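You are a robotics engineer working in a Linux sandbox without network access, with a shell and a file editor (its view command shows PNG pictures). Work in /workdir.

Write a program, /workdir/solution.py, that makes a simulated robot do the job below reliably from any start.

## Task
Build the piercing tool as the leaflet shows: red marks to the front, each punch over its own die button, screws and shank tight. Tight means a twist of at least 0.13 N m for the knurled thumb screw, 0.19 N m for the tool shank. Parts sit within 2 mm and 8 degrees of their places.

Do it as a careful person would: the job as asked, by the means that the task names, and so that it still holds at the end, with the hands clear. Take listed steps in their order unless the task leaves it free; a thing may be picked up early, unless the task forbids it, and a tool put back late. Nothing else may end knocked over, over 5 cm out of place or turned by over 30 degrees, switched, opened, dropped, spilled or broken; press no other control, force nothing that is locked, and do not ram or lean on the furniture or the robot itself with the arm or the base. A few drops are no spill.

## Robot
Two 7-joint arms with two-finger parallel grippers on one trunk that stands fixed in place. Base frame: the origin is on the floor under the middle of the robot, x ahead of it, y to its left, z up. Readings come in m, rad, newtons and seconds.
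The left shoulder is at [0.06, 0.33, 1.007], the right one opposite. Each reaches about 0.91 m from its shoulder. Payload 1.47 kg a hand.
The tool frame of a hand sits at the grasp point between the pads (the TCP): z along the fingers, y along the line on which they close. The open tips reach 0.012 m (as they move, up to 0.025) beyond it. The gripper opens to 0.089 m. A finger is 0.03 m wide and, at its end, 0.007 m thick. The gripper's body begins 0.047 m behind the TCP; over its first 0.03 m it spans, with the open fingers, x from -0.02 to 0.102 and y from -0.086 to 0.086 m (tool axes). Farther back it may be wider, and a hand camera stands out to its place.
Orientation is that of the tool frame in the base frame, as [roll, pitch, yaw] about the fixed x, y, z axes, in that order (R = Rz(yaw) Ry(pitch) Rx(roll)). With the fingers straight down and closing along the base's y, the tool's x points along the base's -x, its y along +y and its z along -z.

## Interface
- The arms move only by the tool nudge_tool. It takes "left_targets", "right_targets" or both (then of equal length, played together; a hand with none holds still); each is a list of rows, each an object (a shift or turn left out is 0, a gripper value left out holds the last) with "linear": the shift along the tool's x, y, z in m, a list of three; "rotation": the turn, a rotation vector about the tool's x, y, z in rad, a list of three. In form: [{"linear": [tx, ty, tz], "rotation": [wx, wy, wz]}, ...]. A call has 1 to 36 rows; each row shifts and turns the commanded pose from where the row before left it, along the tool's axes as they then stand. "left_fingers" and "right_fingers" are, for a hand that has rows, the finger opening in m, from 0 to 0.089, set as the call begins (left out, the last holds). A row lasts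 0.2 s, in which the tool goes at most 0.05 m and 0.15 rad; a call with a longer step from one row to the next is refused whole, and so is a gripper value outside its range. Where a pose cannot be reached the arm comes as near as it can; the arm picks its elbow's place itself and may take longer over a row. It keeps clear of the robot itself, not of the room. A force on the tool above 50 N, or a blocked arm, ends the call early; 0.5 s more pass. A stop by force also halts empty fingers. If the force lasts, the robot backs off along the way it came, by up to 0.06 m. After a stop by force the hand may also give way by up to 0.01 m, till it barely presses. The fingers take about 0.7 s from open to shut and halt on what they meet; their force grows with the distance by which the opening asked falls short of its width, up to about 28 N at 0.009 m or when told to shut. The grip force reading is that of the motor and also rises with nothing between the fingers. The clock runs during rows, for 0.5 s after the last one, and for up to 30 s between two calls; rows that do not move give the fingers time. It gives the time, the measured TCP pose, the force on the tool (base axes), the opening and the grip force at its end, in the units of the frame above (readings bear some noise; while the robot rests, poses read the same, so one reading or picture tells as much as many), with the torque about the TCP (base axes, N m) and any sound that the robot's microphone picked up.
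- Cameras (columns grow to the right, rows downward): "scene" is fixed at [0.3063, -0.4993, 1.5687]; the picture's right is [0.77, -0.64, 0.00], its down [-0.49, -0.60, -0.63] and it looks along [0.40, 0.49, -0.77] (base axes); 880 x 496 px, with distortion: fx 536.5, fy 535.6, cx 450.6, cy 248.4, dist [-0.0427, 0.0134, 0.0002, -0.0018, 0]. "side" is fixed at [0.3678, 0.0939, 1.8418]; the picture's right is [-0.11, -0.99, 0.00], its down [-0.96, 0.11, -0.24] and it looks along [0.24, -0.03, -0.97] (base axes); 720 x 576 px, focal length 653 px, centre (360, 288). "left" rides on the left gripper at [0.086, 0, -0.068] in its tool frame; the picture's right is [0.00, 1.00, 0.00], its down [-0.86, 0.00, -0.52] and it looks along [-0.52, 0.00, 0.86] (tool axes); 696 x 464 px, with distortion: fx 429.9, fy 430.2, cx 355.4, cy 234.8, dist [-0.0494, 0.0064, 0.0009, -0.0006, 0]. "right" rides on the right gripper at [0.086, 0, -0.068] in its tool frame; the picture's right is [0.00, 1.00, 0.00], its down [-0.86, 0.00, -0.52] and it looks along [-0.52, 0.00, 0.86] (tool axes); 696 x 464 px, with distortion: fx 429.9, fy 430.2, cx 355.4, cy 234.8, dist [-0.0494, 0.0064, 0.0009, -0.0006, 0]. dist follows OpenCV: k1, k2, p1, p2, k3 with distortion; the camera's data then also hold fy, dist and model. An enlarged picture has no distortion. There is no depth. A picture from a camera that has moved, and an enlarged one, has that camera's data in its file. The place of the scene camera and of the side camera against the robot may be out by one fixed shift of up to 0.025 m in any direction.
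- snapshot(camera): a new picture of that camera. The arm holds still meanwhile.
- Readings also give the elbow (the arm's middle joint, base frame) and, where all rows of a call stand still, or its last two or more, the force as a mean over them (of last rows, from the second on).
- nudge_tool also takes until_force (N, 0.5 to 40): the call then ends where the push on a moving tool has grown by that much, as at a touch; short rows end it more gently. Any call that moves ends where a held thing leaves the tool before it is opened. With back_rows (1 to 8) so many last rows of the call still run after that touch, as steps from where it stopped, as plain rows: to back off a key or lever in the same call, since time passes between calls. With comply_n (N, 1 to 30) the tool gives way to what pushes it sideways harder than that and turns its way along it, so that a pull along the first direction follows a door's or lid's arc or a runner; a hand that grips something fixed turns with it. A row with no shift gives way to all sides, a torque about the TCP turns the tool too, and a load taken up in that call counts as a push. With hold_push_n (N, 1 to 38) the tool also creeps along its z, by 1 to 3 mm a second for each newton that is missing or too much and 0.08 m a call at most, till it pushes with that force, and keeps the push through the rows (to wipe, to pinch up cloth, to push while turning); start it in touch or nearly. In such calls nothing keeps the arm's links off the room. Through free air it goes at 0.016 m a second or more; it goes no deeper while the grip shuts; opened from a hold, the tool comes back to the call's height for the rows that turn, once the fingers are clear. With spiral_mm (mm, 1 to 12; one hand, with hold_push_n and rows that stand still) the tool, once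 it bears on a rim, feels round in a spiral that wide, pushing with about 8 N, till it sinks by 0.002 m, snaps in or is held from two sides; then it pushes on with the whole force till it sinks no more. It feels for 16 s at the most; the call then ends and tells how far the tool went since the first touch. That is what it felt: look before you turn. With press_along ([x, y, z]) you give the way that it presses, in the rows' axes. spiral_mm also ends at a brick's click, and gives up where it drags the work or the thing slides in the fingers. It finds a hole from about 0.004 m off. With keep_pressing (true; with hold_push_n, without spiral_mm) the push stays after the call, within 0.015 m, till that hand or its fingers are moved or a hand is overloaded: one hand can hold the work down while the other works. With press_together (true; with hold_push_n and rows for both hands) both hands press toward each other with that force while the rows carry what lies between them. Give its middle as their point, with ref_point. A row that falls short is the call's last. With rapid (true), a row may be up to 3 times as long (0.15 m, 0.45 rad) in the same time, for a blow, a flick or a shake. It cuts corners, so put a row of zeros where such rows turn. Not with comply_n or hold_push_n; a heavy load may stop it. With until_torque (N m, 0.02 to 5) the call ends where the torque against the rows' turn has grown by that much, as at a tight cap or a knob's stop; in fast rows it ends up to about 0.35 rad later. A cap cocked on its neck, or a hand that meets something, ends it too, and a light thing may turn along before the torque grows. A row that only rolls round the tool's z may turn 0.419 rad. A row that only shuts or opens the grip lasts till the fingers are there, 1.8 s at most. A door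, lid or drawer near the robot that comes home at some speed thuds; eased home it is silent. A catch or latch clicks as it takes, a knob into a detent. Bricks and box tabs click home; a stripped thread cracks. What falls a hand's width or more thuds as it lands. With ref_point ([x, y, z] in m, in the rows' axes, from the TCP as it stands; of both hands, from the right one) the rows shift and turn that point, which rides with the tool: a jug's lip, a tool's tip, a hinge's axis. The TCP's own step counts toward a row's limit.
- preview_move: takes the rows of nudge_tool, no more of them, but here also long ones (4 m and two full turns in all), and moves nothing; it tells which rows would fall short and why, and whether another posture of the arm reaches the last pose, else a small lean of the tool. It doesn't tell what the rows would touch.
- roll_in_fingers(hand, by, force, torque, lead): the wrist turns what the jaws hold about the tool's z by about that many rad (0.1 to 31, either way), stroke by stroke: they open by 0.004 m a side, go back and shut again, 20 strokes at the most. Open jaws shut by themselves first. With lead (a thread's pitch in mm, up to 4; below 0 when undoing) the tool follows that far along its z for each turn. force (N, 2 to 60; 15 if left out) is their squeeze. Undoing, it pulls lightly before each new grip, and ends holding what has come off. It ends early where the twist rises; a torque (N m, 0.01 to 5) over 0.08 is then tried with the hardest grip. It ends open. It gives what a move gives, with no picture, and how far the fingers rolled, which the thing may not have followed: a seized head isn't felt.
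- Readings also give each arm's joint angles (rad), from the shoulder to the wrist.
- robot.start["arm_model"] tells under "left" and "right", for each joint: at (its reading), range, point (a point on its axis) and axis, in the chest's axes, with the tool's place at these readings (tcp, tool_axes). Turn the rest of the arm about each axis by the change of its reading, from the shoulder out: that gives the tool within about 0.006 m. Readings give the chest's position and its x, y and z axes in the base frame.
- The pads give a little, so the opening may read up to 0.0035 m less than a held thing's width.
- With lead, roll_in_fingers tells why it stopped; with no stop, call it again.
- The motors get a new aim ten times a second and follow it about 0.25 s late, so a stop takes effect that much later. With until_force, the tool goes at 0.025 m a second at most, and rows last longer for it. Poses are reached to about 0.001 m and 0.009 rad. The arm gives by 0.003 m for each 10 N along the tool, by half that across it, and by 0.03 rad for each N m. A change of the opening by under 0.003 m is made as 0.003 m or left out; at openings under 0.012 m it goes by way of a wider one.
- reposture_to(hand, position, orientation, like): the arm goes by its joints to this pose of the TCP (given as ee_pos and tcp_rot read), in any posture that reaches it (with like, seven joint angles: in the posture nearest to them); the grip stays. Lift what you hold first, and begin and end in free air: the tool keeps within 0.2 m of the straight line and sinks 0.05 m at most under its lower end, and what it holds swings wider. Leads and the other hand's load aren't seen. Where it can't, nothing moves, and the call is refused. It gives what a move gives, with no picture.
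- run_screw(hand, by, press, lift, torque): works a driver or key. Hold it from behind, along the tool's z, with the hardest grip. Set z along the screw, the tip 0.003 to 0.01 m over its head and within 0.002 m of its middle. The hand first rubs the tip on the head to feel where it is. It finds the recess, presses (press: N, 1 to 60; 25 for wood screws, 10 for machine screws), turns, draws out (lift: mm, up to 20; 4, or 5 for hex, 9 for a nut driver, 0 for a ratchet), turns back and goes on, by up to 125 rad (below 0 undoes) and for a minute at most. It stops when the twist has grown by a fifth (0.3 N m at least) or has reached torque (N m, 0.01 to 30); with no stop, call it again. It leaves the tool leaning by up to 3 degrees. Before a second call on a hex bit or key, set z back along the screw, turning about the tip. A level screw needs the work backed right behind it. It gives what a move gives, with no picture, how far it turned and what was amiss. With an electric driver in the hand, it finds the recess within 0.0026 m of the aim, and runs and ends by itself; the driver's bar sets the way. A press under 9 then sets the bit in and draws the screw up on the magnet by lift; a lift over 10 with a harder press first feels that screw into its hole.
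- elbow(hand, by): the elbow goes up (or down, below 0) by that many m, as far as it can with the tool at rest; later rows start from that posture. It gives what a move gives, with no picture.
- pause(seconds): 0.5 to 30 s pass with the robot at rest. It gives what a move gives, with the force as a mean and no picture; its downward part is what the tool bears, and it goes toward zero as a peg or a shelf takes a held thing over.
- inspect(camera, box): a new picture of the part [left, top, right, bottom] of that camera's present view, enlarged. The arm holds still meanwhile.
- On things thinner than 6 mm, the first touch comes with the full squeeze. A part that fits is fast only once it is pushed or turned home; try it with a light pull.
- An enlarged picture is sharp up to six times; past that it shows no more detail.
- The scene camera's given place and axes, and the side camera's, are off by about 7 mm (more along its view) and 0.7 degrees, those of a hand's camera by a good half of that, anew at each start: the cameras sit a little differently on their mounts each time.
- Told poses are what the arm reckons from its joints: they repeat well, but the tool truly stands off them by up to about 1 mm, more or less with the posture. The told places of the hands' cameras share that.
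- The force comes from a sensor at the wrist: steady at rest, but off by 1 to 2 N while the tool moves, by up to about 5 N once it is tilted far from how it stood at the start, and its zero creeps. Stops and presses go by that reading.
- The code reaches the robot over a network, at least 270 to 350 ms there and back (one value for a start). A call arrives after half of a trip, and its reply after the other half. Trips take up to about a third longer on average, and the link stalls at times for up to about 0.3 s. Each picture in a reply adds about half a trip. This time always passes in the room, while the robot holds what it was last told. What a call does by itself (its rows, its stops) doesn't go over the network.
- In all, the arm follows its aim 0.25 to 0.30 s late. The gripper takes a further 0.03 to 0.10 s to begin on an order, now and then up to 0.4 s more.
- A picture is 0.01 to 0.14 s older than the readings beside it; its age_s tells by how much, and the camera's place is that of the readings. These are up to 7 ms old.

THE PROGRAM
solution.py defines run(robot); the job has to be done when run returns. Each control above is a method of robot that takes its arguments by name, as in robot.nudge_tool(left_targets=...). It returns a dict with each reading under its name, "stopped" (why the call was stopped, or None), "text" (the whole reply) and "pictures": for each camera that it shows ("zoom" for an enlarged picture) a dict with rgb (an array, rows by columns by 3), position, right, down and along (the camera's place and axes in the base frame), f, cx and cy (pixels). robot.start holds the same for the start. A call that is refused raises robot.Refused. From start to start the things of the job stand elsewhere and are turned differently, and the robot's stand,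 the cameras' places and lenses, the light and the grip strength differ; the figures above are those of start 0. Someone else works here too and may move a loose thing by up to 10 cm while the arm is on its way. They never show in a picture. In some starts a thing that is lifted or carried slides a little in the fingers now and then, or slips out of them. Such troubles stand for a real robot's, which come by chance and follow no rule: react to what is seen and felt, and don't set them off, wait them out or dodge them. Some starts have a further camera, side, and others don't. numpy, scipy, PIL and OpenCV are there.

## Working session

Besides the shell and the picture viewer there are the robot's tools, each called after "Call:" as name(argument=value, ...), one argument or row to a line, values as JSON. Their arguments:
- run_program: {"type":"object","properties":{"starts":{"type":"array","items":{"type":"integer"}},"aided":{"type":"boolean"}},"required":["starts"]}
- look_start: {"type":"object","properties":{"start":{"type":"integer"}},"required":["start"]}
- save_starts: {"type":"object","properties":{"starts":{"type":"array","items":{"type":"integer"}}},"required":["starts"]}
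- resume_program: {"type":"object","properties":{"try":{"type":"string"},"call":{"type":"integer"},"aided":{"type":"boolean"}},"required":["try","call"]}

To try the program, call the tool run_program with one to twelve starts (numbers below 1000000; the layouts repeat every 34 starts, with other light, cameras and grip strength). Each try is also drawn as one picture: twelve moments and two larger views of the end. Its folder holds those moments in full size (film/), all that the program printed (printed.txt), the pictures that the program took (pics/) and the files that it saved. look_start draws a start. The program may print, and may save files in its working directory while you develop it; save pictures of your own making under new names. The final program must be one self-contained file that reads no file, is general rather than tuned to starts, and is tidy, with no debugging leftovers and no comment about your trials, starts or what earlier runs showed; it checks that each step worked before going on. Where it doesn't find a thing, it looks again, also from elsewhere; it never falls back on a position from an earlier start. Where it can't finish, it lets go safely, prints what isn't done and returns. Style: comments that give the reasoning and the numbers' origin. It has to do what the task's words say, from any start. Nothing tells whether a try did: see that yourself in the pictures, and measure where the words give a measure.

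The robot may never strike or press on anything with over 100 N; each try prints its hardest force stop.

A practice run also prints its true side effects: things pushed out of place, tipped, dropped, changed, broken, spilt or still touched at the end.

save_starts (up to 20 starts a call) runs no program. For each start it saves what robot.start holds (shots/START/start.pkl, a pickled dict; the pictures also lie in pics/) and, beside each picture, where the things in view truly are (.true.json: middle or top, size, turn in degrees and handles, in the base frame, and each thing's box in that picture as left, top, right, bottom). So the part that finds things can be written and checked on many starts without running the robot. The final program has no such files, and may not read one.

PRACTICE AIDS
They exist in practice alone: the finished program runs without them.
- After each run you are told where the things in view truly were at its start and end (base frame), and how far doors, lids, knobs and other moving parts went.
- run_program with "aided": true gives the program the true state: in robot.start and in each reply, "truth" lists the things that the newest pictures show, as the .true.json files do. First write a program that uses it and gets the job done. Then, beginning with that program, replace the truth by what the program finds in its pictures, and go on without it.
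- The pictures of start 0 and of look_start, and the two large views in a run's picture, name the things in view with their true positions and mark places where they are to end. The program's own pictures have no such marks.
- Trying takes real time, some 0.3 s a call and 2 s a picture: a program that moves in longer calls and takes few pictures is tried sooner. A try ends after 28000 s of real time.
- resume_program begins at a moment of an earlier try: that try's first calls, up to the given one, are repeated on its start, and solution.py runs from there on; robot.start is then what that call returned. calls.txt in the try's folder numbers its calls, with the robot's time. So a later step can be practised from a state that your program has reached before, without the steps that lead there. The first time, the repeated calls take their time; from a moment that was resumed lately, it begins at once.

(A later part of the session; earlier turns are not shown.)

```bash
cd /workdir && cat src/d_arm.py src/e_grips.py
```

```text
# ---------------------------------------------------------------- the arms
# From robot.start["arm_model"]: stretched, the wrist is 0.649 m from the shoulder;
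# it sits 0.247 m behind the TCP and 0.076 m beside the tool's axis.
STRETCH, WRIST_BACK, WRIST_ASIDE = 0.649, 0.2468, 0.076
# The elbow joint reads 0.40 rad when the arm is straight.
STRETCHED_ELBOW = 0.5
# A fence stands along the table's left edge, this far left of the base. Elbow and wrist
# bulge 0.1 m from their joints.
FENCE, BULGE = 0.52, 0.11
# Balls (x, y, z, radius) round the wrist's knuckle, the camera, and the open fingers and their links.
OUTLINE = np.array([(0, 0, -240, 70), (86, 0, -85, 35), (0, 60, -60, 40), (0, -60, -60, 40),
                    (0, 45, 10, 25), (0, -45, 10, 25)]) * MM
# A row at full pace, within the limits of 0.05 m and 0.15 rad even on a slope.
STEP, SWING = 36 * MM, 0.13
# The arm makes a small step as 1 mm or 0.009 rad or not at all, so it ends up to two
# thirds of that off its aim.
DEAD_BAND = np.repeat([0.65 * MM, 0.006], 3)


def eased(rows):
    """Shares of a way, row by row; a gentle start and end keep what is held from sliding."""
    speeds = np.ones(int(np.ceil(rows - 1e-6)))
    if rows > 1:
        speeds = np.r_[0.35, 0.7, speeds[2:], 0.7, 0.35]
    return np.cumsum(speeds) / max(speeds.sum(), 1)


def split_spin(axes):
    """Tool axes as a turn about the vertical and the lean that is left over."""
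    way = np.cross(-EZ, axes[:, 2])
    lean = unit(way) * np.arctan2(np.linalg.norm(way), -axes[2, 2])
    spin = yaw_of(turn(-lean) @ axes)
    return spin, turn(-spin * EZ) @ lean


class Arm:
    """One arm with its gripper and hand camera."""

    def __init__(self, robot, name):
        self.robot, self.name = robot, name
        start = robot.start
        model, chest = start['arm_model'][name], pose(start['chest position'], np.transpose(start['chest axes']))
        self.pivots, self.pivot_axes = carry(chest, model['point']), model['axis'] @ chest[:3, :3].T
        self.model_tool = chest @ pose(model['tcp'], np.transpose(model['tool_axes']))
        self.model_joints, self.ranges = np.array(model['at']), np.transpose(model['range'])
        self.shoulder = self.pivots[0]
        self.side = np.sign(self.shoulder[1])
        # bias: from the readings to the poses that come with pictures. load: the width of what is held.
        self.bias, self.load = np.zeros(6), None
        self.read(start)
        self.aim, self.parked = self.tool, False
        # How far off their known poses this arm has last seen things, by name: the arms disagree by about 1 mm.
        self.offsets = {}
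        self.park = pose([0.42, self.shoulder[1], 1.04], leaning(0., 15 * DEG))
        # The y of the fence; till the base is found, it may be right beside the robot.
        self.fence = abs(self.shoulder[1]) + BULGE + 20 * MM
        picture = start['pictures'][name]
        self.size = np.array(picture['rgb'].shape[1::-1])
        self.told_mount = inverse(self.tool) @ self.told_camera(picture)
        self.mount, self.lacks = self.told_mount.copy(), []
        self.wide_view = View(picture, self.tool, self.mount, self.gap)

    def read(self, reply):
        def value(key):
            return np.array(reply[f'{self.name}_{key}'])
        self.tool = changed(pose(value('ee_pos'), Rotation.from_euler('xyz', value('tcp_rot')).as_matrix()), self.bias)
        self.force, self.torque = value('wrist_force'), value('ft_torque')
        self.gap, self.joints = float(value('finger_gap')), value('joint angles')
        self.stopped = reply['stopped']

    # ---- looking

    @staticmethod
    def told_camera(picture):
        axes = np.stack([picture['right'], picture['down'], picture['along']], 1)
        return pose(picture['position'], Rotation.from_matrix(axes).as_matrix())

    def look(self, points=None, margin=8 * MM):
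        """A picture, enlarged to these points if any are given."""
        frame = None
        if points is not None:
            self.wide_view.tool = self.tool
            pixels = self.wide_view.project(points)
            near = np.linalg.norm(points - self.wide_view.camera[:3, 3], axis=1).min()
            half = np.ptp(pixels, axis=0) / 2 + margin / near * self.wide_view.focal
            share = max((2 * half / self.size).max(), 1 / 6)
            if share < 0.9:
                half = share * self.size / 2
                middle = np.clip((pixels.min(0) + pixels.max(0)) / 2, half, self.size - half)
                frame = [int(v) for v in np.r_[middle - half, middle + half]]
        reply = self.robot.inspect(camera=self.name, box=frame) if frame else self.robot.snapshot(camera=self.name)
        picture = reply['pictures']['zoom' if frame else self.name]
        # The camera's told place is steadier than the reading of the tool, and newer.
        tool = self.told_camera(picture) @ inverse(self.told_mount)
        self.lacks.append(difference(tool, self.tool) - self.bias)
        self.bias += 0.5 * np.clip(difference(self.tool, tool), -DEAD_BAND, DEAD_BAND)
        self.tool = tool
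        return View(picture, tool, self.mount, self.gap)

    def trim(self, views):
        """Make the tool poses that come with pictures agree with the readings, in these views too."""
        lack = np.median(self.lacks, axis=0)
        self.told_mount, self.bias = inverse(changed(pose(), lack)) @ self.told_mount, np.zeros(6)
        for view in views:
            view.tool = changed(view.tool, lack)

    def viewpoint(self, target, distance, swing=0.0, lean=31 * DEG):
        """The tool pose that aims the camera at target; with a lean of 31 degrees it looks straight down."""
        axes = leaning(self.bearing(target) + swing, lean)
        return pose(target - axes @ (self.mount[:3, 3] + distance * self.mount[:3, 2]), axes)

    # ---- reach

    def bearing(self, place):
        way = np.asarray(place) - self.shoulder
        return np.arctan2(way[..., 1], way[..., 0])

    def wrist(self, tools):
        """About where the wrist is at these tool poses: beside the tool's axis, on the shoulder's side."""
        z = tools[..., :3, 2]
        knuckle = tools[..., :3, 3] - WRIST_BACK * z
        return knuckle + WRIST_ASIDE * unit(np.cross(z, np.cross(self.shoulder - knuckle, z)))

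    def spare_reach(self, tools):
        """How much farther the wrist could go than these tool poses need."""
        return STRETCH - np.linalg.norm(self.wrist(tools) - self.shoulder, axis=-1)

    def fence_room(self, tools):
        """How far the wrist and the hand keep from the fence at these tool poses."""
        hand = tools[..., 1, :3] @ OUTLINE[:, :3].T + tools[..., 1, 3:] + OUTLINE[:, 3]
        return self.fence - np.maximum(hand.max(-1), self.wrist(tools)[..., 1] + BULGE)

    def twist(self, tools):
        """About what the last joint reads at these poses; it ends at 175 degrees."""
        z = tools[..., :3, 2]
        way = tools[..., :3, 3] - WRIST_BACK * z - self.shoulder
        return np.arctan2(-(way * tools[..., :3, 1]).sum(-1), (way * tools[..., :3, 0]).sum(-1))

    def kinematics(self, joints):
        """The tool's pose at these joint angles, how it moves with each of them, and the joints' places."""
        turns = turn(self.pivot_axes * (joints - self.model_joints)[:, None])
        links = pose(self.pivots - (turns @ self.pivots[..., None])[..., 0], turns)
        for number in range(1, 7):
            links[number] = links[number - 1] @ links[number]
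        tool = links[6] @ self.model_tool
        axes = (links[:, :3, :3] @ self.pivot_axes[..., None])[..., 0]
        pivots = (links[:, :3, :3] @ self.pivots[..., None])[..., 0] + links[:, :3, 3]
        return tool, np.hstack([np.cross(axes, tool[:3, 3] - pivots), axes]).T, pivots

    def rehearse(self, poses):
        """The joint angles after these poses and the worst lag behind them; None if they will not do.

        The arm follows a path with the least motion of its joints, and so does this.
        """
        joints, lag = self.joints, 0
        leftmost = max(self.fence - BULGE, self.kinematics(joints)[2][3:5, 1].max() + 5 * MM)
        for goal in list(poses) + [poses[-1]] * 2:
            for share in (0.3, 0.5, 1, 1):
                tool, jacobian, pivots = self.kinematics(joints)
                miss = np.r_[goal[:3, 3] - tool[:3, 3], turn_vector(goal[:3, :3] @ tool[:3, :3].T)]
                joints = joints + share * jacobian.T @ np.linalg.solve(jacobian @ jacobian.T + 1e-3 * np.eye(6), miss)
            lag = max(lag, np.abs(miss).max())
            if lag > 0.05 or joints[3] < STRETCHED_ELBOW or pivots[3:5, 1].max() > leftmost or np.any(
                    (joints < self.ranges[0] + 0.05) | (joints > self.ranges[1] - 0.05)):
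                return None
        return (joints, lag) if np.abs(miss).max() < 2 * MM else None

    # ---- moving

    def between(self, start, goal, sway=0.0, retreat=0.0):
        """The way to goal as a function of its share, and the rows that it takes at full pace.

        The tool turns the way round that keeps off the last joint's end. Midway it is
        tipped sideways by sway and drawn toward the shoulder by retreat.
        """
        (spin0, lean0), (spin1, lean1) = split_spin(start[:3, :3]), split_spin(goal[:3, :3])
        bearing0, bearing1 = self.bearing(start[:3, 3]), self.bearing(goal[:3, 3])
        spin = wrap(spin1 - bearing1) - wrap(spin0 - bearing0) + bearing1 - bearing0
        way, outward = goal[:3, 3] - start[:3, 3], turn(EZ * (bearing0 + bearing1) / 2)[:, 0]

        def poses(shares):
            shares, bulge = shares[:, None], np.sin(np.pi * shares)[:, None]
            axes = turn((spin0 + shares * spin) * EZ) @ turn(lean0 + shares * (lean1 - lean0))
            return pose(start[:3, 3] + shares * way - retreat * bulge * outward,
                        turn(sway * bulge * outward) @ axes @ leaning(0., 0.))
        tenths = poses(np.linspace(0, 1, 11))
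        steps = inverse(tenths[:-1]) @ tenths[1:]
        return poses, 10 * max(np.linalg.norm(steps[:, :3, 3], axis=1).max() / STEP,
                               np.linalg.norm(turn_vector(steps[:, :3, :3]), axis=1).max() / SWING)

    def path(self, start, goal, pace=1.0):
        poses, rows = self.between(start, goal)
        return list(poses(eased(rows / pace)))

    def path_over(self, goal, relief, points, *detour):
        """Up, across and down to goal, no higher than these points of the tool need to clear the relief."""
        poses, rows = self.between(self.aim, goal, *detour)
        shares = np.r_[0, eased(rows)]
        close = np.interp(np.arange(3 * len(shares) - 2) / 3, np.arange(len(shares)), shares)
        checked, path = poses(close), poses(shares)
        least = checked[:, 2, 3] + relief.rise(checked, points, 12) + 12 * MM
        heights = np.maximum(path[:, 2, 3], ndimage.maximum_filter1d(least, 5, mode='nearest')[::3])
        # No dips, and no slope that a row cannot take.
        heights = np.minimum(np.maximum.accumulate(heights), np.maximum.accumulate(heights[::-1])[::-1])
        count = np.arange(len(heights))
        path[:, 2, 3] = (heights - 0.8 * STEP * np.abs(count - count[:, None])).max(1)
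        return self.path(self.aim, path[0]) + list(path[1:]) + self.path(path[-1], goal)

    def route(self, goal, relief, points, sink=0.0):
        """A path over the relief that leaves the arm in a plain posture, fit to sink that far; or None.

        At a lean of about 45 degrees the hand is in line with the forearm. Passing close
        by that spins the wrist, which then lags or ends up flipped, at a cost in reach;
        a sway on the way keeps clear of it or picks the side to pass on.
        """
        best, least = None, np.inf
        for retreat, sway in product((0, 0.06, 0.14), np.array([0, -8, 8, -16, 16, -24, 24, -34, 34]) * DEG):
            if least < 0.6 + 20 * retreat:
                break
            path = self.path_over(goal, relief, points, sway, retreat) + [goal]
            joints, lag = self.rehearse(path + self.path(goal, shifted(goal, -EZ * sink))) or (np.zeros(7), np.inf)
            flipped = max(-joints[5], 0) * abs(joints[4])
            cost = 0.2 * (joints[2] ** 2 + joints[4] ** 2) + flipped + 150 * lag + abs(sway)
            if cost < least:
                best, least = path, cost
        return best

    def follow(self, poses, fingers=None, **options):
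        """Run through these poses. Returns why the move ended early, if it did."""
        if fingers is not None:
            options[self.name + '_fingers'] = float(np.clip(fingers, 0, OPEN))
        for first in range(0, len(poses), 36):
            rows = []
            for goal in poses[first:first + 36]:
                step = inverse(self.aim) @ goal
                rows.append({'linear': step[:3, 3].tolist(),
                             'rotation': turn_vector(step[:3, :3]).tolist()})
                self.aim = goal
            self.read(self.robot.nudge_tool(**{self.name + '_targets': rows}, **options))
            # Rows are relative, so the aim is only a belief, which each reading improves.
            lack = 0.6 * difference(self.tool, self.aim) * (not self.stopped)
            self.aim = changed(self.tool, np.clip(lack, -DEAD_BAND, DEAD_BAND))
            if self.load and self.gap < self.load - 4 * MM:
                self.load = None
                raise Trouble('it slipped out of the fingers')
            if self.stopped:
                break
        return self.stopped

    def move(self, goal, pace=1.0, **options):
        """Go straight to goal; a last row that stands still lets the arm catch up."""
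        return self.follow(self.path(self.aim, goal, pace) + [goal], **options)

    def lift(self, height, **options):
        return self.move(shifted(self.aim, EZ * height), **options)

    def settle(self, goal, points, within, is_free):
        """Bring these points of the tool over their places at goal, more closely than the dead band.

        Where in the band a longer move ends is a matter of chance, so the tool steps
        aside, where it is free to, and comes back till the readings are right.
        """
        self.move(goal)
        for attempt in range(12):
            miss = np.abs(carry(self.tool, points) - carry(goal, points))
            if np.hypot(*miss[:, :2].T).max() < within * (1 + attempt / 6) and miss[:, 2].mean() < 1.5 * MM:
                break
            aside = shifted(goal, turn(2.4 * attempt * EZ) @ [7 * MM, 0, 5 * MM])
            self.follow([aside if is_free(aside) else goal, goal, goal])

    def set_fingers(self, gap):
        return self.follow([self.aim], fingers=gap)

    def straighten(self):
        """Go to the parking pose by the joints, into the plain posture with the elbow up."""
        self.read(self.robot.reposture_to(
            hand=self.name, position=self.park[:3, 3].tolist(),
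            orientation=Rotation.from_matrix(self.park[:3, :3]).as_euler('xyz').tolist(),
            like=[-0.15, -0.6, 0, 2.4, 0, 1, 0]))
        self.aim, self.parked = self.park, True

    def tidy(self):
        """Undo the sideways drift of the elbow, which every move adds to."""
        if self.parked and np.abs(self.joints[[0, 2, 4]]).max() > 0.6:
            self.straighten()
        elif abs(self.joints[2]) > 0.4 and self.joints[1] > 0.3:
            self.read(self.robot.elbow(hand=self.name, by=0.3))


# ---------------------------------------------------------------- grips
AZIMUTHS = np.arange(0, 360, 10) * DEG
ROUND = len(AZIMUTHS)
# tool: the hand's pose in the part's frame. costs: for that pose turned about the part's z to each azimuth.
Grip = namedtuple('Grip', 'tool width costs')
ANY_WAY = np.ones(ROUND, bool)
# With the pads on a plate's long sides; on a button's round side, or one of them flat on its flat.
ACROSS = np.abs(wrap(AZIMUTHS, np.pi)) < DEG
OFF_THE_FLAT = ACROSS | (np.abs(wrap(AZIMUTHS, np.pi)) > 45 * DEG)


def grips(width, top, depths, suits=ANY_WAY, leans=range(0, 55, 5), offsets=(0,), frame=pose()):
    """Ways to hold a part, with measures in mm and degrees.

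    The base stands at the very end of an upright hand's reach, so the hand leans about
    the line on which the fingers close; a corner of the pads is then their lowest point.
    depths: of that corner below the top. suits: the azimuths that do. offsets: along x.
    """
    result = []
    for lean, depth, offset in product(np.multiply(leans, DEG), depths, offsets):
        # The place on the pad's tip edge that has the middle of the contact over it.
        inward = np.clip(depth / (3 * abs(np.sin(lean)) + 1e-6), 4, 15)
        edge = np.array([np.copysign(15 - inward, -lean) * MM, 0, tip_reach(width * MM)])
        place, axes = np.array([offset, 0, top - depth + inward * abs(np.sin(lean))]) * MM, leaning(0., lean)
        # Deep, upright grips near the middle hold best; leaning back, the camera sees little of the place.
        cost = (0.4 * (lean / (30 * DEG)) ** 2 + 3 * (1 - depth / max(depths)) + ((offset - offsets[0]) / 15) ** 2
                + 1.0 * (lean < 0))
        result.append(Grip(frame @ pose(place - axes @ edge, axes), width * MM, np.where(suits, cost, np.inf)))
    return result


def plate_grips(width, height, depths):
    return grips(width, height, depths, ACROSS, range(-20, 50, 5), sorted(range(-24, 25, 6), key=abs))


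def side_grips(shape, width, heights, depths):
    """Ways to hold a round part that lies on its side: at these heights along it, that far past its axis.

    To stand it up the hand turns by 90 degrees, from as far back as its camera allows
    to as far forward as its wrist does, or the other way.
    """
    body, result = shape.solids[0], []
    axis = carry(body.frame, np.outer(np.arange(-body.half[2], body.half[2], MM / 2), EZ))
    for way in (-1, 1):
        for grip in grips(width, 0, depths, ANY_WAY, (-40, -35, -30, 0, 25, 50, 55, 60), np.multiply(heights, way),
                          pose(axes=turn(-way * 90 * DEG * EY))):
            # The pads touch it along a line, which has to be long enough to keep it from swinging.
            x, _, z = carry(inverse(grip.tool), axis).T
            contact = np.sum((np.abs(x) < 15 * MM) & (z < tip_reach(grip.width))) / 2
            if contact > 3:
                result.append(grip._replace(costs=np.full(ROUND, 20 / contact)))
    return result


# ---------------------------------------------------------------- the job's parts

class Thing:
    """Something on the table; frame is None till it has been found."""

    def __init__(self, name, shape):
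        self.name, self.shape, self.frame = name, shape, None

    @property
    def solids(self):
        return [] if self.frame is None else [solid.moved(self.frame) for solid in self.shape.solids]

    @property
    def middle(self):
        return carry(self.frame, self.shape.middle)


class Part(Thing):
    """A part of the tool, with measures in mm.

    seat: where on the base it is put. guide: the name of the thing that it is lined up
    with. entry: how far above the seat it first meets something. drop: how far above the
    seat it may be let go, to slide home. turns: in how many ways round it fits.
    thread: how far it is then screwed down, and twist: how tightly (N m).
    """

    def __init__(self, name, shape, grips, seat, guide, entry, drop, turns=1, side_grips=(), thread=0, twist=0):
        super().__init__(name, shape)
        self.grips, self.side_grips, self.turns = grips, list(side_grips), turns
        self.seat, self.guide, self.twist = at_mm(*seat), guide, twist
        self.entry, self.drop, self.thread = entry * MM, drop * MM, thread * MM
        self.is_plate = name not in TRAY_PLACES
        # A pin needs its hole in the tray to stand.
        self.stands = self.is_plate or TRAY_PLACES[name][2] == 0
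        self.on_tray, self.fallen, self.seated, self.done = not self.is_plate, False, False, False
        # The tilt at which it lies when fallen: a punch rests on its head's rim and its tip.
        self.lies = 85 if shape in PUNCHES.values() else 90
        # The tilts and rolls that it may come to rest at: on either end, unless these are alike, or
        # on its side. A button may lie any way round; a punch lies on a flat.
        rolls = range(0, 360, 30) if shape.lines else (90, 210, 330) if turns == 1 else [0]
        self.reversible = shape in (DOWEL, SPRING)
        self.rests = [(0, 0)] + [(180, 0)] * (not self.reversible) + [(self.lies, roll) for roll in rolls]
        # Spots where it seemed to be, but the fingers met nothing.
        self.ghosts = []
        # The points that must be over their places when it goes in: its axis, or a plate's ends.
        self.leading = np.outer([-0.4, 0.4], EX) * np.ptp(shape.hull[:, 0]) * self.is_plate

    def grounded(self, axes):
        """Its pose on level ground with these axes."""
        middle, skin = axes @ self.shape.middle, self.shape.skin @ axes.T
        return pose(-np.r_[middle[:2], skin[:, 2].min()], axes)

    def posture(self, tilt=0, roll=0):
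        """The same when it is rolled about its axis and tipped over, in degrees."""
        return self.grounded(turn(tilt * DEG * EY) @ turn(roll * DEG * EZ))


def leaflet_steps():
    """The parts in the order of the leaflet's steps 2 to 12."""
    sides = ('left', 'right')
    return [
        *[Part(f'{side} dowel pin', DOWEL, grips(8, 47, (22, 16)), (*at, -12), 'base', 12, 2, ROUND,
               side_grips(DOWEL, 8, (26, 32, 38), [2.3])) for side, at in zip(sides, DOWEL_HOLES)],
        Part('packing plate', PACKING, plate_grips(56, 6, (10, 7.5, 4.5)), (0, 0, 0), 'base', 35, 6),
        Part('die plate', DIE, plate_grips(56, 13, (14, 11.5, 9)), (0, 0, 6), 'base', 29, 3),
        *[Part(f'{kind} die button', BUTTONS[kind], grips(17, 13, (7, 5.5), OFF_THE_FLAT), (x, 0, 6), 'die plate',
               13, 9, 1, side_grips(BUTTONS[kind], 17, range(-5, 17, 3), (17, 12, 7, 5)))
          for kind, x in STATIONS.items()],
        Part('stripper plate', STRIPPER, plate_grips(56, 12, (11, 8.5)), (0, 0, 19), 'base', 16, 2),
        *[Part(f'{side} thumb screw', SCREW, grips(20, 52, (15, 12, 9)), (*at, 0), 'stripper plate', 31, 10, ROUND,
               side_grips(SCREW, 20, (42, 46, 50), (8, 5)), thread=5, twist=0.13) for side, at in zip(sides, SCREW_HOLES)],
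        *[Part(f'{side} die spring', SPRING, grips(26, 56, (32, 24)), (x, 0, 0), 'base', PILLAR_HEIGHT, 45, ROUND,
               side_grips(SPRING, 26, (34, 44), (11, 7))) for side, x in zip(sides, PILLARS)],
        Part('punch holder', HOLDER, plate_grips(46, 12, (13, 10)) + grips(10, 34, (20, 16)), (0, 0, 56), 'base', 44, 3),
        *[Part(f'{kind} punch', PUNCHES[kind], grips(16, 52, (12, 9, 6.5)), (x, 0, 24), 'punch holder', 44, 20, turns,
               side_grips(PUNCHES[kind], 16, (46, 49, 52), (6, 4.5)))
          for (kind, x), turns in zip(STATIONS.items(), (ROUND, 4, 2, 1))],
        Part('backing plate', BACKING, plate_grips(36, 8, (12, 9, 7)), (0, 0, 76), 'base', 24, 2, 2),
        Part('tool shank', SHANK, grips(25, 42, (30, 22)), (0, 0, 90), 'base', 5, 0, ROUND,
             side_grips(SHANK, 25, (24, 32), (11, 7)), thread=6, twist=0.19)]
```

```bash
cd /workdir && cat src/f_scene.py
```

```text
# ---------------------------------------------------------------- the scene
# Where a part is to be put: as in Part, and with no guide for a bare spot.
Place = namedtuple('Place', 'frame guide entry drop')
Match = namedtuple('Match', 'score frame')
# A plate may lean on a rail with a long side or with one end; its top is about 10 mm over its origin.
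LEANS = [turned_about(pose(), EZ * 10 * MM, lean * DEG) for lean in (0 * EX, 22 * EX, -22 * EX, 11 * EY, -11 * EY)]
# The table's front edge is this far before the base's middle.
FRONT_EDGE = 0.225
# What lies against a wall may seem to be in it, by less than one of these shifts.
NUDGES = pose(3 * MM * np.array([EX, -EX, EY, -EY]))
# The doubt about what stands flat on the table.
ON_TABLE = (0.01, 0.01, 1e-5, 1e-5, 1e-5, 0.1)


class Scene:
    """What is known of the table and of the things on it."""

    def __init__(self):
        self.parts = leaflet_steps()
        fixtures = [Thing(*named) for named in (('base', BASE), ('tray', TRAY), ('rack', RACK),
                                                ('stand', STAND), ('leaflet', LEAFLET))]
        self.things = {thing.name: thing for thing in fixtures + self.parts}
        self.base = self.things['base']
        # Till the base has told the table's height, the usual one of a bench serves.
        self.table = 0.74

    def solids(self, *without):
        return [solid for thing in self.things.values() if thing not in without for solid in thing.solids]

    def screens(self, *without):
        """What blocks the view: the solids, a little lower, so that parts flush with them still show."""
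        return [Solid(solid.frame, solid.half - EZ * 1.5 * MM, solid.round) for solid in self.solids(*without)]

    def relief(self, *without):
        return Relief(self.solids(*without), self.table)

    def skyline(self, *without):
        """The relief to travel over, as if the tallest loose thing could be anywhere."""
        # That is a spring on the tray; before the survey, reckon with the pillars' height.
        known = self.things['tray'].frame is not None
        floor = TRAY_HEIGHT + 56 if known else BASE_HEIGHT + PILLAR_HEIGHT
        return Relief(self.solids(*without), self.table + floor * MM)

    def is_on_table(self, point):
        """Whether a point is over the table and before the leaflet."""
        ahead, left = point[:2] - self.base.frame[:2, 3]
        leaflet = self.things['leaflet']
        return ahead > -FRONT_EDGE and left < FENCE and all(
            solid.distance(point) > 15 * MM for solid in leaflet.solids)

    def seat_of(self, part):
        """Where a part belongs, going by the thing that it is lined up with."""
        guide = self.things[part.guide]
        frame = guide.frame @ (part.seat if guide is self.base else inverse(guide.seat) @ part.seat)
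        return Place(frame, guide, part.entry, part.drop)

    def tray_place(self, part):
        tray, place = self.things['tray'], TRAY_PLACES[part.name]
        return Place(tray.frame @ at_mm(*place), tray, -place[2] * MM, -place[2] * MM / 2)

    def places(self, part):
        """Its seat, and its place on the tray if it has one."""
        on_tray = not part.is_plate and self.things['tray'].frame is not None
        return [self.seat_of(part)] + ([self.tray_place(part)] if on_tray else [])

    def is_seated(self, part):
        """Whether a part's frame is at its seat, or down the thread from there, as nearly as pictures can tell."""
        step = difference(self.seat_of(part).frame, part.frame)
        return (np.hypot(*step[:2]) < 3 * MM and -part.thread - 3 * MM < step[2] < 3 * MM
                and tilt_of(part.frame) < 4 * DEG and abs(wrap(step[5], 2 * np.pi / part.turns)) < 15 * DEG)

    def settled(self, part, frame):
        """A small part's pose, with what a picture tells poorly taken from the hole or the ground that bears it."""
        for place in self.places(part):
            x, y, z = carry(inverse(place.frame), carry(frame, part.shape.middle)) - part.shape.middle
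            if np.hypot(x, y) < 3 * MM and z < place.entry - 3 * MM and tilt_of(frame) < 8 * DEG:
                return place.frame @ pose([x, y, max(z, -part.thread)])
        # Of two ends that are alike, the one toward the robot serves as the top.
        if part.reversible and frame[0, 2] > 0 and tilt_of(frame) > 30 * DEG:
            frame = turned_about(frame, carry(frame, part.shape.middle), np.pi * frame[:3, 1])
        rise = self.relief(part).rise(NUDGES @ frame, part.shape.skin, 0).min()
        return shifted(frame, EZ * rise * (abs(rise) < 2.5 * MM))

    def candidates(self, views, plans, shape, doubt, hidden_by=(), guesses=(), starts=(pose(),)):
        """Poses of a shape that the pictures bear out, the best first, each with its likeness."""
        yaws = np.arange(-180, 0 if shape.mark is None else 180, 4)
        guesses = [*guesses] + [frame for plan in plans for frame in matches([plan], shape, yaws, 3)]
        frames = [fit(views, shape, frame @ start, SEARCH, doubt, hidden_by).frame
                  for frame, start in product(guesses, starts)]
        return sorted((Match(likeness(views, shape, frame, hidden_by), frame) for frame in frames),
                      key=lambda match: -match.score)

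    def find_base(self, views):
        for lift in (0, -0.03, 0.03):
            plan = Plan(views, self.table + BASE_HEIGHT * MM + lift)
            score, frame = self.candidates(views, [plan], BASE, LEVEL)[0]
            if score > 0.5:
                self.base.frame = frame
                return True
        return False

    def find_plates(self, views, plates):
        """Give each plate the place that suits it best, and no place to two of them."""
        # Their tops are about 13 mm above the table, or 27 mm on the rails.
        plans = [Plan(views, self.table + height * MM) for height in (13, 27)]
        found = [(score, frame, plate) for plate in plates for score, frame in
                 self.candidates(views, plans, plate.shape, (0.01,) * 3 + (0.3, 0.15, 0.1), starts=LEANS)]
        for plate in plates:
            plate.frame = None
        for score, frame, plate in sorted(found, key=lambda match: -match[0]):
            taken = any(apart(frame, part.frame)[0] < 30 * MM for part in self.parts if part.frame is not None)
            if plate.frame is None and score > 0.35 and not taken:
                plate.frame = frame

    def find_tray(self, views):
        """Find the tray, and with it the small parts that still wait on it."""
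        tray = self.things['tray']
        plan = Plan(views, self.table + TRAY_HEIGHT * MM)
        score, frame = self.candidates(views, [plan], TRAY, ON_TABLE)[0]
        if score < 0.5:
            return

        def springs_show(way):
            tops = carry(way, np.array([np.add(place, (10, 0, 54)) * MM for name, place in TRAY_PLACES.items()
                                        if 'spring' in name]))
            return sum((hues(view.colours(tops))[:, WARM] * view.sees(tops)).sum() for view in views)
        # Its outline is the same both ways round; the yellow springs tell the rear.
        tray.frame = max((frame, frame @ at_mm(yaw=np.pi)),
                         key=springs_show if tray.frame is None else lambda way: -apart(way, tray.frame)[1])
        for part in self.parts:
            if part.on_tray:
                part.frame = self.tray_place(part).frame

    def find_fixtures(self, views):
        """Find the things that the hands only have to keep clear of."""
        plates = [solid for part in self.parts for solid in part.solids]
        plan = Plan(views, self.table + 6 * MM)
        # Plates may hide most of the rack; the packing plate waits on its front end.
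        packing = self.things['packing plate'].frame
        guesses = [] if packing is None else [on_floor(packing, self.table) @ at_mm(y=128)]
        self.things['rack'].frame = self.candidates(views, [plan], RACK, ON_TABLE, plates, guesses,
                                                    [at_mm(x) for x in (0, -5, 5)])[0].frame
        backing = self.things['backing plate'].frame
        if backing is not None:
            under = on_floor(backing, self.table)
            self.things['stand'].frame = fit(views, STAND, under, SEARCH, np.divide(ON_TABLE, 3), plates).frame
        feet = matches([plan], LEAFLET, np.arange(-130, -50, 1.5), 5)
        self.things['leaflet'].frame = next((foot for foot in feet if foot[0, 3] > self.base.frame[0, 3]), None)

    def expected(self, part):
        """Poses that a part may well have: where it was, in its seat or stuck on the way in, or on the tray."""
        frames = [shifted(place.frame, EZ * height) for place in self.places(part)
                  for height in np.arange(-part.thread, place.entry + MM, 5 * MM)]
        return frames + [part.frame] * (part.frame is not None)

    def rate(self, views, part, guesses, blurs):
        """Fit a part from each guess. Returns scores and poses, the best first.

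        What floats, or is sunk in other things, scores less, unless the part is expected there.
        So does what is partly out of the pictures, or where the part was felt for in vain.
        """
        relief, hidden, expected = self.relief(part), self.screens(part), np.array(self.expected(part))
        doubt = (0.01,) * 3 + (0.2,) * 3 if part.is_plate else (5 * MM, 5 * MM, 1.5 * MM, 0.05, 0.05, 0.2)
        rated = []
        for guess in guesses:
            frame = fit(views, part.shape, guess, blurs, spread_about(guess, part.shape.middle, doubt), hidden).frame
            amiss = abs(relief.rise(NUDGES @ frame, part.shape.skin, 0)).min()
            if tilt_of(frame) < 15 * DEG and np.linalg.norm(expected[:, :3, 3] - frame[:3, 3], axis=1).min() < 4 * MM:
                amiss = 0
            score = likeness(views, part.shape, frame, hidden, lenience=0.5 if part.is_plate else 0.15)
            score *= min(1, 0.15 + np.mean([view.sees(carry(frame, part.shape.face)) for view in views]))
            ghosts = sum(np.linalg.norm(carry(frame, part.shape.middle) - spot) < 10 * MM for spot in part.ghosts)
            rated.append(Match(score - np.clip(50 * amiss - 0.15, 0, 0.35) - 0.12 * ghosts, frame))
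        return sorted(rated, key=lambda match: -match.score)

    def suspects(self, view, part):
        """Where one wide picture suggests that a moved or fallen part may be, the likeliest first."""
        guesses, relief = [], self.relief(part)
        if part.is_plate:
            # On the table, on rails, on the base or across the pins.
            for height in (13, 27, 40, 60):
                found = matches([Plan([view], self.table + height * MM)], part.shape, np.arange(0, 360, 4), 3)
                guesses += [frame @ lean for frame, lean in product(found, LEANS)]
        else:
            for tilt in (part.lies, 0 if part.stands else 180):
                # Its plainest outline is that of its body or head: the sides if it lies, else the top.
                posture, lying = part.posture(tilt), tilt == part.lies
                heights = carry(posture, part.shape.solids[0].surface(np.inf))[:, 2]
                level = heights.mean() if lying else heights.max()
                guesses += matches([Plan([view], level, relief, self.solids(part))], part.shape,
                                   np.arange(0, 360, 7.5 if lying else 90), 40, shifted(posture, -EZ * level))
        guesses = [frame for frame in guesses if self.is_on_table(carry(frame, part.shape.middle))]
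        spots = []
        for score, frame in self.rate([view], part, guesses + self.expected(part), SEARCH):
            middle = carry(frame, part.shape.middle)
            if score > 0.25 and all(np.linalg.norm(middle - spot) > 25 * MM for spot in spots):
                spots.append(middle)
                yield frame

    def identify(self, views, part, suspect):
        """The score and the pose of a part at or near a suspect in close views, however it lies or stands."""
        middle = carry(suspect, part.shape.middle)
        guesses = [suspect] + [frame for frame in self.expected(part) if apart(frame, suspect)[0] < 20 * MM]
        if part.is_plate:
            guesses += [suspect @ lean for lean in LEANS[1:]]
        else:
            ground = carry(suspect, part.shape.skin)[:, 2].min()
            plans = [Plan([view], ground + 8 * MM, None, self.screens(part), middle[:2]) for view in views]
            for tilt, roll in part.rests:
                yaws = np.arange(0, 360, 6) if tilt % 180 else np.arange(0, 360 / part.turns, 12)
                guesses += matches(plans, part.shape, yaws, 3, shifted(part.posture(tilt, roll), -EZ * 8 * MM))
        return self.rate(views, part, guesses, SEARCH[2:] if part.is_plate else REFINE)[0]
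```

```bash
cd /workdir && cat src/g_plans.py
```

```text
# ---------------------------------------------------------------- planning
# On each side, the fingers come down past a part with this much room, and let go by that much.
ROOM, RELEASE = 4 * MM, 2.5 * MM
# The cost of a hand that clears its surroundings sideways by no more than so many mm.
TIGHTNESS = {7: 0, 4: 0.5, 2: 2, 1: 6}
# A part is set down on the way if that saves more than this.
DETOUR = 6
# How far a part may slide down in the fingers and still be held.
SLIDE = 20 * MM
# The turn that finishes a threaded part; no stroke is shorter.
LAST_STROKE = 45 * DEG
# For pushing: the shut hand, its fingertips, and the axes that it may have.
SHUT_HAND = hand_points(0)
FINGERTIPS = np.vstack([solid.surface(3 * MM) for solid in finger_solids(0)[:6]])
POKING = leaning(AZIMUTHS[::3, None], np.array([-35, -20, 0, 20, 35, 45, 53]) * DEG).reshape(-1, 3, 3)
# For getting at a fallen part: any axes, with the line on which the fingers close aslant if need be.
ATTITUDES = np.array([turn(heading * DEG * EZ) @ turn(slant * DEG * EX) @ leaning(0., lean * DEG) for heading, slant, lean
                      in product(range(0, 360, 12), (0, -11, 11, -22, 22), (-30, -15, 0, 10, 20, 30, 40, 50, 58))])

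# tool: the hand's pose in the part's frame. drop: how far above the place the hand has to stop.
Carry = namedtuple('Carry', 'cost arm tool width place drop')
# The same, by a grip that is only good for laying the part down again as it lay.
Fetch = namedtuple('Fetch', Carry._fields)
# way: the hand's shifts, step by step. end: where that should leave the part.
Push = namedtuple('Push', 'cost arm tool way end')
Stroke = namedtuple('Stroke', 'cost arm tool width angle')


def cheapest(plans):
    return min((plan for plan in plans if np.isfinite(plan.cost)), key=lambda plan: plan.cost, default=None)


def strain(arm, tools, rise=0.1):
    """The cost of tool poses for an arm's last joint, for its reach there and that much higher, and for the fence."""
    spare = np.minimum(arm.spare_reach(tools), arm.spare_reach(shifted(tools, EZ * rise)))
    twist, room = np.abs(arm.twist(tools)), arm.fence_room(tools)
    cost = (np.maximum(35 * MM - np.array([spare, room]), 0) ** 2).sum(0) / (14 * MM) ** 2 + (twist / (100 * DEG)) ** 4
    return np.where((spare > 4 * MM) & (room > 0) & (twist < 158 * DEG) & (tools[..., 2, 2] < -0.4), cost, np.inf)


def rising(tools):
    """The way up, for each unit of height, that keeps the pads in their own planes and so clear of what they span."""
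    across = tools[..., :3, 1]
    return (EZ - across[..., 2:] * across) / (1 - across[..., 2:] ** 2)


def crowding(relief, tools, points, allowed=0.0):
    """The cost of tool poses for want of room, and how far they must stay above their places."""
    costs, rises = np.full(len(tools), np.inf), np.zeros(len(tools))
    # A few of the points are enough to rule out most poses.
    left = np.flatnonzero(relief.rise(tools, points[::11], 1) <= allowed)
    for clearance, tightness in TIGHTNESS.items():
        rise = np.maximum(relief.rise(tools[left], points, clearance) + 0.9 * MM, 0)
        cost = np.where(rise <= allowed, tightness + rise / (6 * MM), np.inf)
        better = cost < costs[left]
        costs[left[better]], rises[left[better]] = cost[better], rise[better]
        left = left[costs[left] > tightness]
    return costs, rises


class Planner:
    """Ways to move one part, with all else as it stands.

    Costs come as arrays by arm, azimuth and grip. held: the grip that a hand has on it now.
    """

    def __init__(self, arms, scene, part, held=None):
        self.arms, self.scene, self.part, self.relief = arms, scene, part, scene.relief(part)
        self.held, self.upright = held, tilt_of(part.frame) < 30 * DEG
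        tools, widths, costs = zip(*part.grips + part.side_grips * (not self.upright) + [held] * bool(held))
        self.tools = pose(axes=turn(np.outer(AZIMUTHS, EZ)))[:, None] @ np.array(tools)
        self.widths, self.costs = np.array(widths), np.transpose(costs)
        # Turning a part that fits several ways round is stepping through the azimuths. A profile
        # is kept the way round that it came, as long as that is known.
        price = 4 if 1 < part.turns < ROUND and not (part.is_plate or part.fallen) else 0.2
        self.steps = {step: price * (step > 0) for step in range(0, ROUND, ROUND // part.turns)}

    def holding(self, frame, room=ROOM, drop=0.0, rise=None, every=1):
        """For the part at that pose: the costs of every so many grips, and how far it must stay above."""
        tools, suited = frame @ self.tools, np.isfinite(self.costs) & (np.arange(len(self.widths)) % every == 0)
        costs, rises = np.full((2,) + suited.shape, np.inf), np.zeros(suited.shape)
        # Unless told otherwise, it has to be lifted over the pillars.
        rise = rise or self.scene.base.frame[2, 3] + (PILLAR_HEIGHT + 12) * MM + SLIDE - frame[2, 3]
        costs[:, suited] = [strain(arm, tools[suited], rise) for arm in self.arms]
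        for width in np.unique(self.widths[np.isfinite(costs).any((0, 1))]):
            chosen = np.isfinite(costs).any(0) & (self.widths == width)
            crowded, rises[chosen] = crowding(self.relief, tools[chosen], hand_points(width, width + 2 * room), drop)
            costs[:, chosen] += crowded
        return costs, rises

    def any_turn(self, putting):
        return np.min([np.roll(putting, -step, 1) + price for step, price in self.steps.items()], 0)

    def carry(self, taking, place, putting, rises):
        """The best single grip, given the costs at both ends."""
        plans = []
        for step, price in self.steps.items():
            total = self.costs + taking + np.roll(putting, -step, 1) + price
            arm, row, column = np.unravel_index(total.argmin(), total.shape)
            turned = place._replace(frame=place.frame @ at_mm(yaw=AZIMUTHS[step]))
            plans.append(Carry(total.min(), self.arms[arm], self.tools[row, column], self.widths[column],
                               turned, rises[(row + step) % ROUND, column]))
        return min(plans, key=lambda plan: plan.cost)

    def next_move(self, regrip=False):
        """The plan for the part's next move. regrip: the grip that it is held by will not do for the seat."""
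        seat = self.scene.seat_of(self.part)
        seating, rises = self.holding(seat.frame, RELEASE, seat.drop)
        if self.held:
            taking = np.full(seating.shape, np.inf)
            taking[[bool(arm.load) for arm in self.arms], 0, -1] = 0
            seating[..., -1] += np.inf if regrip else 0
        else:
            taking = self.holding(self.part.frame)[0]
        plans = [self.carry(taking, seat, seating + (0 if self.is_read(self.part.frame) else np.inf), rises)]
        # No detour can do better than the cheapest grips at both ends.
        if plans[0].cost < min((self.costs + seating).min() + taking.min(), seating.min() + 3) + DETOUR:
            return plans[0]
        places = list(self.resting_places())
        stops = [self.holding(place.frame, ROOM, place.drop) for place in places]
        # What is still to come after each stop, by way of two more stops at the most.
        rest = [DETOUR + np.where(rises > 0, np.inf, self.costs + costs + self.any_turn(seating)).min()
                if self.is_read(place.frame) else np.inf for place, (costs, rises) in zip(places, stops)]
        for _ in range(2):
            onward = np.min([self.any_turn(costs) + cost for (costs, _), cost in zip(stops, rest)], 0)
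            rest = [min(cost, DETOUR + np.where(rises > 0, np.inf, self.costs + costs + onward).min())
                    for (costs, rises), cost in zip(stops, rest)]
        plans += [self.carry(taking, place, costs + min(cost, 100 if self.held else np.inf), rises)
                  for place, (costs, rises), cost in zip(places, stops, rest)]
        # A plate is pushed first, and a small part fetched into the open, if it is hard to take where it is.
        at_once = 2 * (self.costs + taking).min() if cheapest(plans) else np.inf
        if not self.held and at_once > 2.5 * DETOUR:
            plans = ([push for push in self.first_pushes() if push.cost < at_once] or plans if self.part.is_plate
                     else plans + list(self.fetches(places, np.array(rest))))
        if cheapest(plans) is None:
            raise Trouble('no hand can get at it')
        return cheapest(plans)

    def is_read(self, frame):
        """Only a button's top shows well how it is turned, so it is stood up and looked at before it is put in."""
        return not self.part.shape.lines or tilt_of(frame) < 30 * DEG

    def resting_places(self):
        """Places to leave the part for a new grip: upright, and if it has fallen, on its side or as it lies."""
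        part, postures = self.part, []
        # Turning a button over puts a corner of the pads under it; being squat, it bears a short drop.
        drop = 7 * MM * bool(part.shape.lines and not self.upright)
        if part.stands:
            yield from self.free_spots(pose(), np.arange(0, 360 / part.turns, 15 if part.is_plate else 30), drop)
        else:
            yield self.scene.tray_place(part)
        if not self.upright and not part.is_plate:
            postures = [part.grounded(part.frame[:3, :3])]
            if abs(part.frame[2, 2]) > 0.3:
                postures += [part.posture(part.lies, roll) for roll in (90, 270)[:1 + bool(part.shape.lines)]]
        for posture in postures:
            yield from self.free_spots(posture, range(0, 360, 30), 4 * MM + drop)

    def free_spots(self, posture, yaws, drop):
        """Free, level places near the robot, on the table or for a plate on rails: a few for each yaw."""
        scene, part = self.scene, self.part
        supports = [scene.things['rack'], scene.things['stand']] * part.is_plate
        support = Relief([solid for thing in supports for solid in thing.solids], scene.table)
        others = scene.relief(part, *supports)
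        points = np.unique(carry(posture, part.shape.skin) * [1, 1, 0], axis=0)
        # A part that can roll is left well inside the table's edge.
        front, left = scene.base.frame[:2, 3] + [(10 if part.is_plate else 65) * MM - FRONT_EDGE, FENCE - 30 * MM]
        spots = np.array(list(product(np.arange(front, front + 0.2, 0.01), np.arange(left - 0.9, left, 0.01), [0])))
        for yaw in np.multiply(yaws, DEG):
            places = pose(spots, turn(yaw * EZ))
            corners = spots[:, None] + carry(at_mm(yaw=yaw) @ posture, part.shape.hull)
            places = places[(corners[..., 0].min(1) > front) & (corners[..., 1].max(1) < left)]
            places = places[others.rise(places, points, 12 if part.is_plate else 35) < scene.table + MM]
            # It lies firmly if each of its outer quarters is borne at the same height.
            places[:, 2, 3] = support.rise(places, points, 4)
            for signs in product((-1, 1), repeat=2):
                quarter = (points[:, :2] * signs > 0.3 * points[:, :2].max(0)).all(1)
                places = places[support.rise(places, points[quarter], 0) > -MM] if part.is_plate else places
            # The nearest ones for the left arm, for both, and for the right.
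            for y in (0.35, 0.2, 0.05, -0.25):
                if len(places):
                    place = places[np.linalg.norm(places[:, :2, 3] - [0.2, y], axis=1).argmin()]
                    places = places[np.linalg.norm(places[:, :3, 3] - place[:3, 3], axis=1) > 0.05]
                    yield Place(place @ posture, None, 0.0, drop)

    def pinches(self):
        """The best few ways to get hold of a small part at all: anywhere along it, askew or by its ends."""
        part, axis = self.part, self.part.frame[:3, 2]
        skin = carry(part.frame, np.vstack([solid.surface(4 * MM) for solid in part.shape.solids]))
        axes = ATTITUDES[np.isfinite([strain(arm, pose(part.middle, ATTITUDES)) for arm in self.arms]).any(0)]
        ups = rising(axes)
        # The part as each hand has it, at the end of its way down and before.
        passing = np.hstack([(skin - part.middle - height * ups[:, None]) @ axes for height in (0, 7 * MM, 16 * MM)])
        # Askew, the pads have to turn it before they hold it.
        skew = np.arcsin(np.abs(axes[:, :, 1] @ axis))
        awkward = 3 * np.sin(2 * skew) ** 2 + skew + 6 * axes[:, 2, 1] ** 2 + 0.5 * (axes[:, 2, 0] < 0)
        found = []
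        # A point of its axis is to lie within the pads, by a margin from their ends and from their sides.
        for along, margin, aside in product(np.array([0] if part.shape.lines else [-19, -10, 0, 10, 19]) * MM,
                                            np.array([1.7, 2.6, 4, 6.5]) * MM, (-1, -0.5, 0, 0.5, 1)):
            point = along * axis @ axes
            x, z = point[:, 0] - aside * (15 * MM - margin), point[:, 2] + margin
            within = (np.abs(passing[..., 0] - x[:, None]) < 18 * MM) & (passing[..., 2] < z[:, None] + 3 * MM)
            low, high = (pick(passing[..., 1], axis=1, where=within, initial=limit)
                         for pick, limit in ((np.min, 1), (np.max, -1)))
            widths = np.clip(np.ceil((high - low) / (2 * MM) - 1.2) * 2 * MM, 6 * MM, 0.1)
            places = np.stack([x, (low + high) / 2, z - tip_reach(widths)], 1)
            off_balance = abs(along - (skin.mean(0) - part.middle) @ axis)
            found.append((pose(part.middle + (axes @ places[..., None])[..., 0], axes), widths,
                          awkward + 8 * MM / margin + (off_balance / (18 * MM)) ** 2))
        tools, widths, costs = map(np.concatenate, zip(*found))
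        costs = costs + np.array([strain(arm, tools) for arm in self.arms]) + np.where(widths < 0.075, 0, np.inf)
        for width in np.unique(widths[np.isfinite(costs).any(0)]):
            # The fingers reach farther as they close on a part that turns between them.
            points = hand_points(width + 2 * ROOM, width, min(width, 2 * part.shape.solids[0].half[0]))
            for height in (0, 25 * MM):
                chosen = np.isfinite(costs).any(0) & (widths == width)
                at = shifted(tools[chosen], height * rising(tools[chosen]))
                costs[:, chosen] += crowding(self.relief, at, points)[0] / (1 + 3 * (height > 0))
        best = np.column_stack(np.unravel_index(costs.argsort(None)[:30], costs.shape))
        return [(costs[arm, index], self.arms[arm], inverse(part.frame) @ tools[index], widths[index])
                for arm, index in best if np.isfinite(costs[arm, index])]

    def fetches(self, places, rest):
        """Ways to bring a small part to one of these places, from each of which so much is still to do."""
        frames = np.array([place.frame for place in places])
        alike = np.array([place.guide is None for place in places]) & (frames[:, 2, :3] @ self.part.frame[2, :3] > 0.99)
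        for cost, arm, tool, width in self.pinches():
            crowded, rises = crowding(self.relief, frames @ tool, hand_points(width + 2 * ROOM), 4 * MM)
            costs = np.where(alike, cost + strain(arm, frames @ tool) + crowded + rest, np.inf)
            yield Fetch(costs.min(), arm, tool, width, places[costs.argmin()], rises[costs.argmin()])

    def pokes(self, frame, point, ahead):
        """The few best ways to stand the shut fingertips just outside a plate's side, at that point of its top edge."""
        tips = FINGERTIPS @ np.swapaxes(POKING, 1, 2)
        tools = []
        for height in (self.scene.table + 3 * MM, point[2] - 4.5 * MM):
            rise = height - tips[..., 2].min(1)
            lead = np.where(tips[..., 2] + rise[:, None] < point[2] + 2 * MM, tips @ ahead, -np.inf).argmax(1)
            place = point - 5 * MM * ahead - tips[np.arange(len(tips)), lead]
            tools.append(pose(np.c_[place[:, :2], rise], POKING))
        tools = np.concatenate(tools)
        # A low, upright finger pushes best.
        costs = (np.array([strain(arm, tools) for arm in self.arms]) + 3 + 2 * tools[:, 2, 2]
                 + 2 * (np.arange(len(tools)) >= len(POKING)) + (tools[:, 2, 0] < 0))
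        chosen = np.isfinite(costs).any(0)
        around = Relief([solid.moved(frame) for solid in self.part.shape.solids], 0.0)
        costs[:, chosen] += np.maximum(*[crowding(relief, tools[chosen], SHUT_HAND)[0] for relief in (self.relief, around)])
        best = np.column_stack(np.unravel_index(costs.argsort(None)[:4], costs.shape))
        return [(costs[arm, tool], self.arms[arm], tools[tool]) for arm, tool in best if np.isfinite(costs[arm, tool])]

    def pushes(self, frame):
        """Ways to slide a plate from that pose, with the shut fingertips against one of its sides.

        Friction under it resists turning as if it acted at about 0.7 of the way to the
        corners. So a push at a point of the plate moves it along an arc.
        """
        body, table = self.part.shape.solids[0], self.scene.table
        points, floor = body.surface(6 * MM), on_floor(frame, table)
        sunk = max(self.relief.rise(frame, points, 0), 0)
        limits = self.scene.base.frame[:2, 3] + [-0.17, FENCE - 60 * MM]
        for heading, share in product(np.arange(4) * 90 * DEG, (-0.75, -0.4, 0, 0.4, 0.75)):
            ahead, aside = turn(heading * EZ)[:, :2].T
            contact = (share * aside - ahead + 2 * EZ) * body.half
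            pokes = self.pokes(frame, carry(frame, contact), floor[:3, :3] @ ahead)
            for force in [ahead + slant * aside for slant in (-0.25, 0, 0.25) if pokes]:
                spin = np.cross(contact, force)[2] / (0.7 * np.hypot(*body.half[:2])) ** 2
                scale = 10 * MM / np.linalg.norm(force + spin * np.cross(EZ, contact))
                step, frames = floor @ pose(scale * force, turn(scale * spin * EZ)) @ inverse(floor), [frame]
                while len(frames) < 14 and abs(len(frames) * scale * spin) < 70 * DEG:
                    moved = step @ frames[-1]
                    # A leaning plate rides up on what it leans on; any higher step stops it.
                    rise = self.relief.rise(moved, points, 1) - sunk
                    if rise > 4.5 * MM or moved[0, 3] < limits[0] or moved[1, 3] > max(limits[1], frame[1, 3]):
                        break
                    frames.append(shifted(moved, EZ * max(rise, 0)))
                way = np.array([carry(moved, contact) - carry(frame, contact) for moved in frames]) * [1, 1, 0]
                way[1:] += 5 * MM * floor[:3, :3] @ ahead
                costs = []
                for cost, arm, tool in pokes:
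                    hands = pose(tool[:3, 3] + way, tool[:3, :3])
                    costs.append(cost + np.maximum.accumulate(
                        strain(arm, hands) + crowding(self.relief, hands, SHUT_HAND)[0]))
                for count in range(2, len(frames), 2):
                    cost, (_, arm, tool) = min(zip(np.array(costs)[:, count], pokes), key=lambda pair: pair[0])
                    # Pushed off what it leans on, it falls flat.
                    flat = on_floor(frames[count], table)
                    end = flat if self.relief.rise(flat, points, 0) < MM else frames[count]
                    if np.isfinite(cost):
                        yield Push(DETOUR + cost / 2 + 0.2 * count, arm, inverse(frame) @ tool, way[:count + 1], end)

    def first_pushes(self):
        """Pushes that leave the plate where it can be taken, at once or after two more at the most."""
        grips = self.tools[np.isfinite(self.costs)][::5]

        def promise(chain):
            tools = chain[2] @ grips
            return chain[0] - 100 * max(np.minimum(arm.spare_reach(tools), arm.fence_room(tools)).max()
                                        for arm in self.arms)
        # A chain is its cost, its first push and the pose that it ends at; of those that end alike, one is kept.
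        chains, seen = [(0, None, self.part.frame)], set()
        for _ in range(3):
            longer = sorted(((cost + push.cost, first or push, push.end) for cost, first, frame in chains
                             for push in self.pushes(frame)), key=lambda chain: -chain[0])
            cells = {tuple(np.rint([*chain[2][:2, 3] / (15 * MM), yaw_of(chain[2]) / (10 * DEG)])): chain
                     for chain in longer}
            chains = [chain for cell, chain in cells.items() if cell not in seen]
            seen.update(cells)
            plans = [first._replace(cost=DETOUR + cost + 2 * (self.costs + self.holding(frame, every=5)[0]).min())
                     for cost, first, frame in chains]
            if cheapest(plans):
                break
            chains = sorted(chains, key=promise)[:20]
        return plans

    def touch(self):
        """The arm, and its pose in the part's frame, that stand the shut fingertips' edge on the part's top."""
        axes = leaning(AZIMUTHS[3:16, None], np.arange(20, 55, 5) * DEG)
        tools = pose(2 * self.part.shape.middle * EZ - axes @ [-15.5 * MM, 0, tip_reach(0) + 0.5 * MM], axes)
        poses = shifted(self.part.frame @ tools, EZ * 3 * MM).reshape(-1, 4, 4)
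        # A hand that is there already is preferred. It needs room to turn a step either way.
        costs = [strain(arm, poses) + 3 * arm.parked + np.linalg.norm((poses - arm.aim)[:, :3, :3], axis=(1, 2))
                 for arm in self.arms] + crowding(self.relief, poses, SHUT_HAND)[0]
        costs = ndimage.maximum_filter1d(costs.reshape((2,) + axes.shape[:2]), 3, axis=1)
        arm, row, column = np.unravel_index(costs.argmin(), costs.shape)
        if np.isinf(costs.min()):
            raise Trouble('no hand has room to press it')
        return self.arms[arm], tools[row, column]

    def stroke(self, seat):
        """The best way to turn a threaded part clockwise, right down to its seat."""
        steps = np.arange(ROUND // 2 + 1)
        costs = 0.5 * self.costs + self.holding(seat, rise=35 * MM)[0]
        # A stroke is as good as the worst of its poses, and short ones cost time.
        total = np.maximum.accumulate([np.roll(costs, step, 1) for step in steps])[1:]
        total += 12 / AZIMUTHS[steps[1:], None, None, None]
        total[AZIMUTHS[steps[1:]] < LAST_STROKE] = np.inf
        step, arm, row, column = np.unravel_index(total.argmin(), total.shape)
        if np.isinf(total.min()):
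            raise Trouble('no hand has room to turn it')
        return Stroke(total.min(), self.arms[arm], self.tools[row, column], self.widths[column], AZIMUTHS[step + 1])
```

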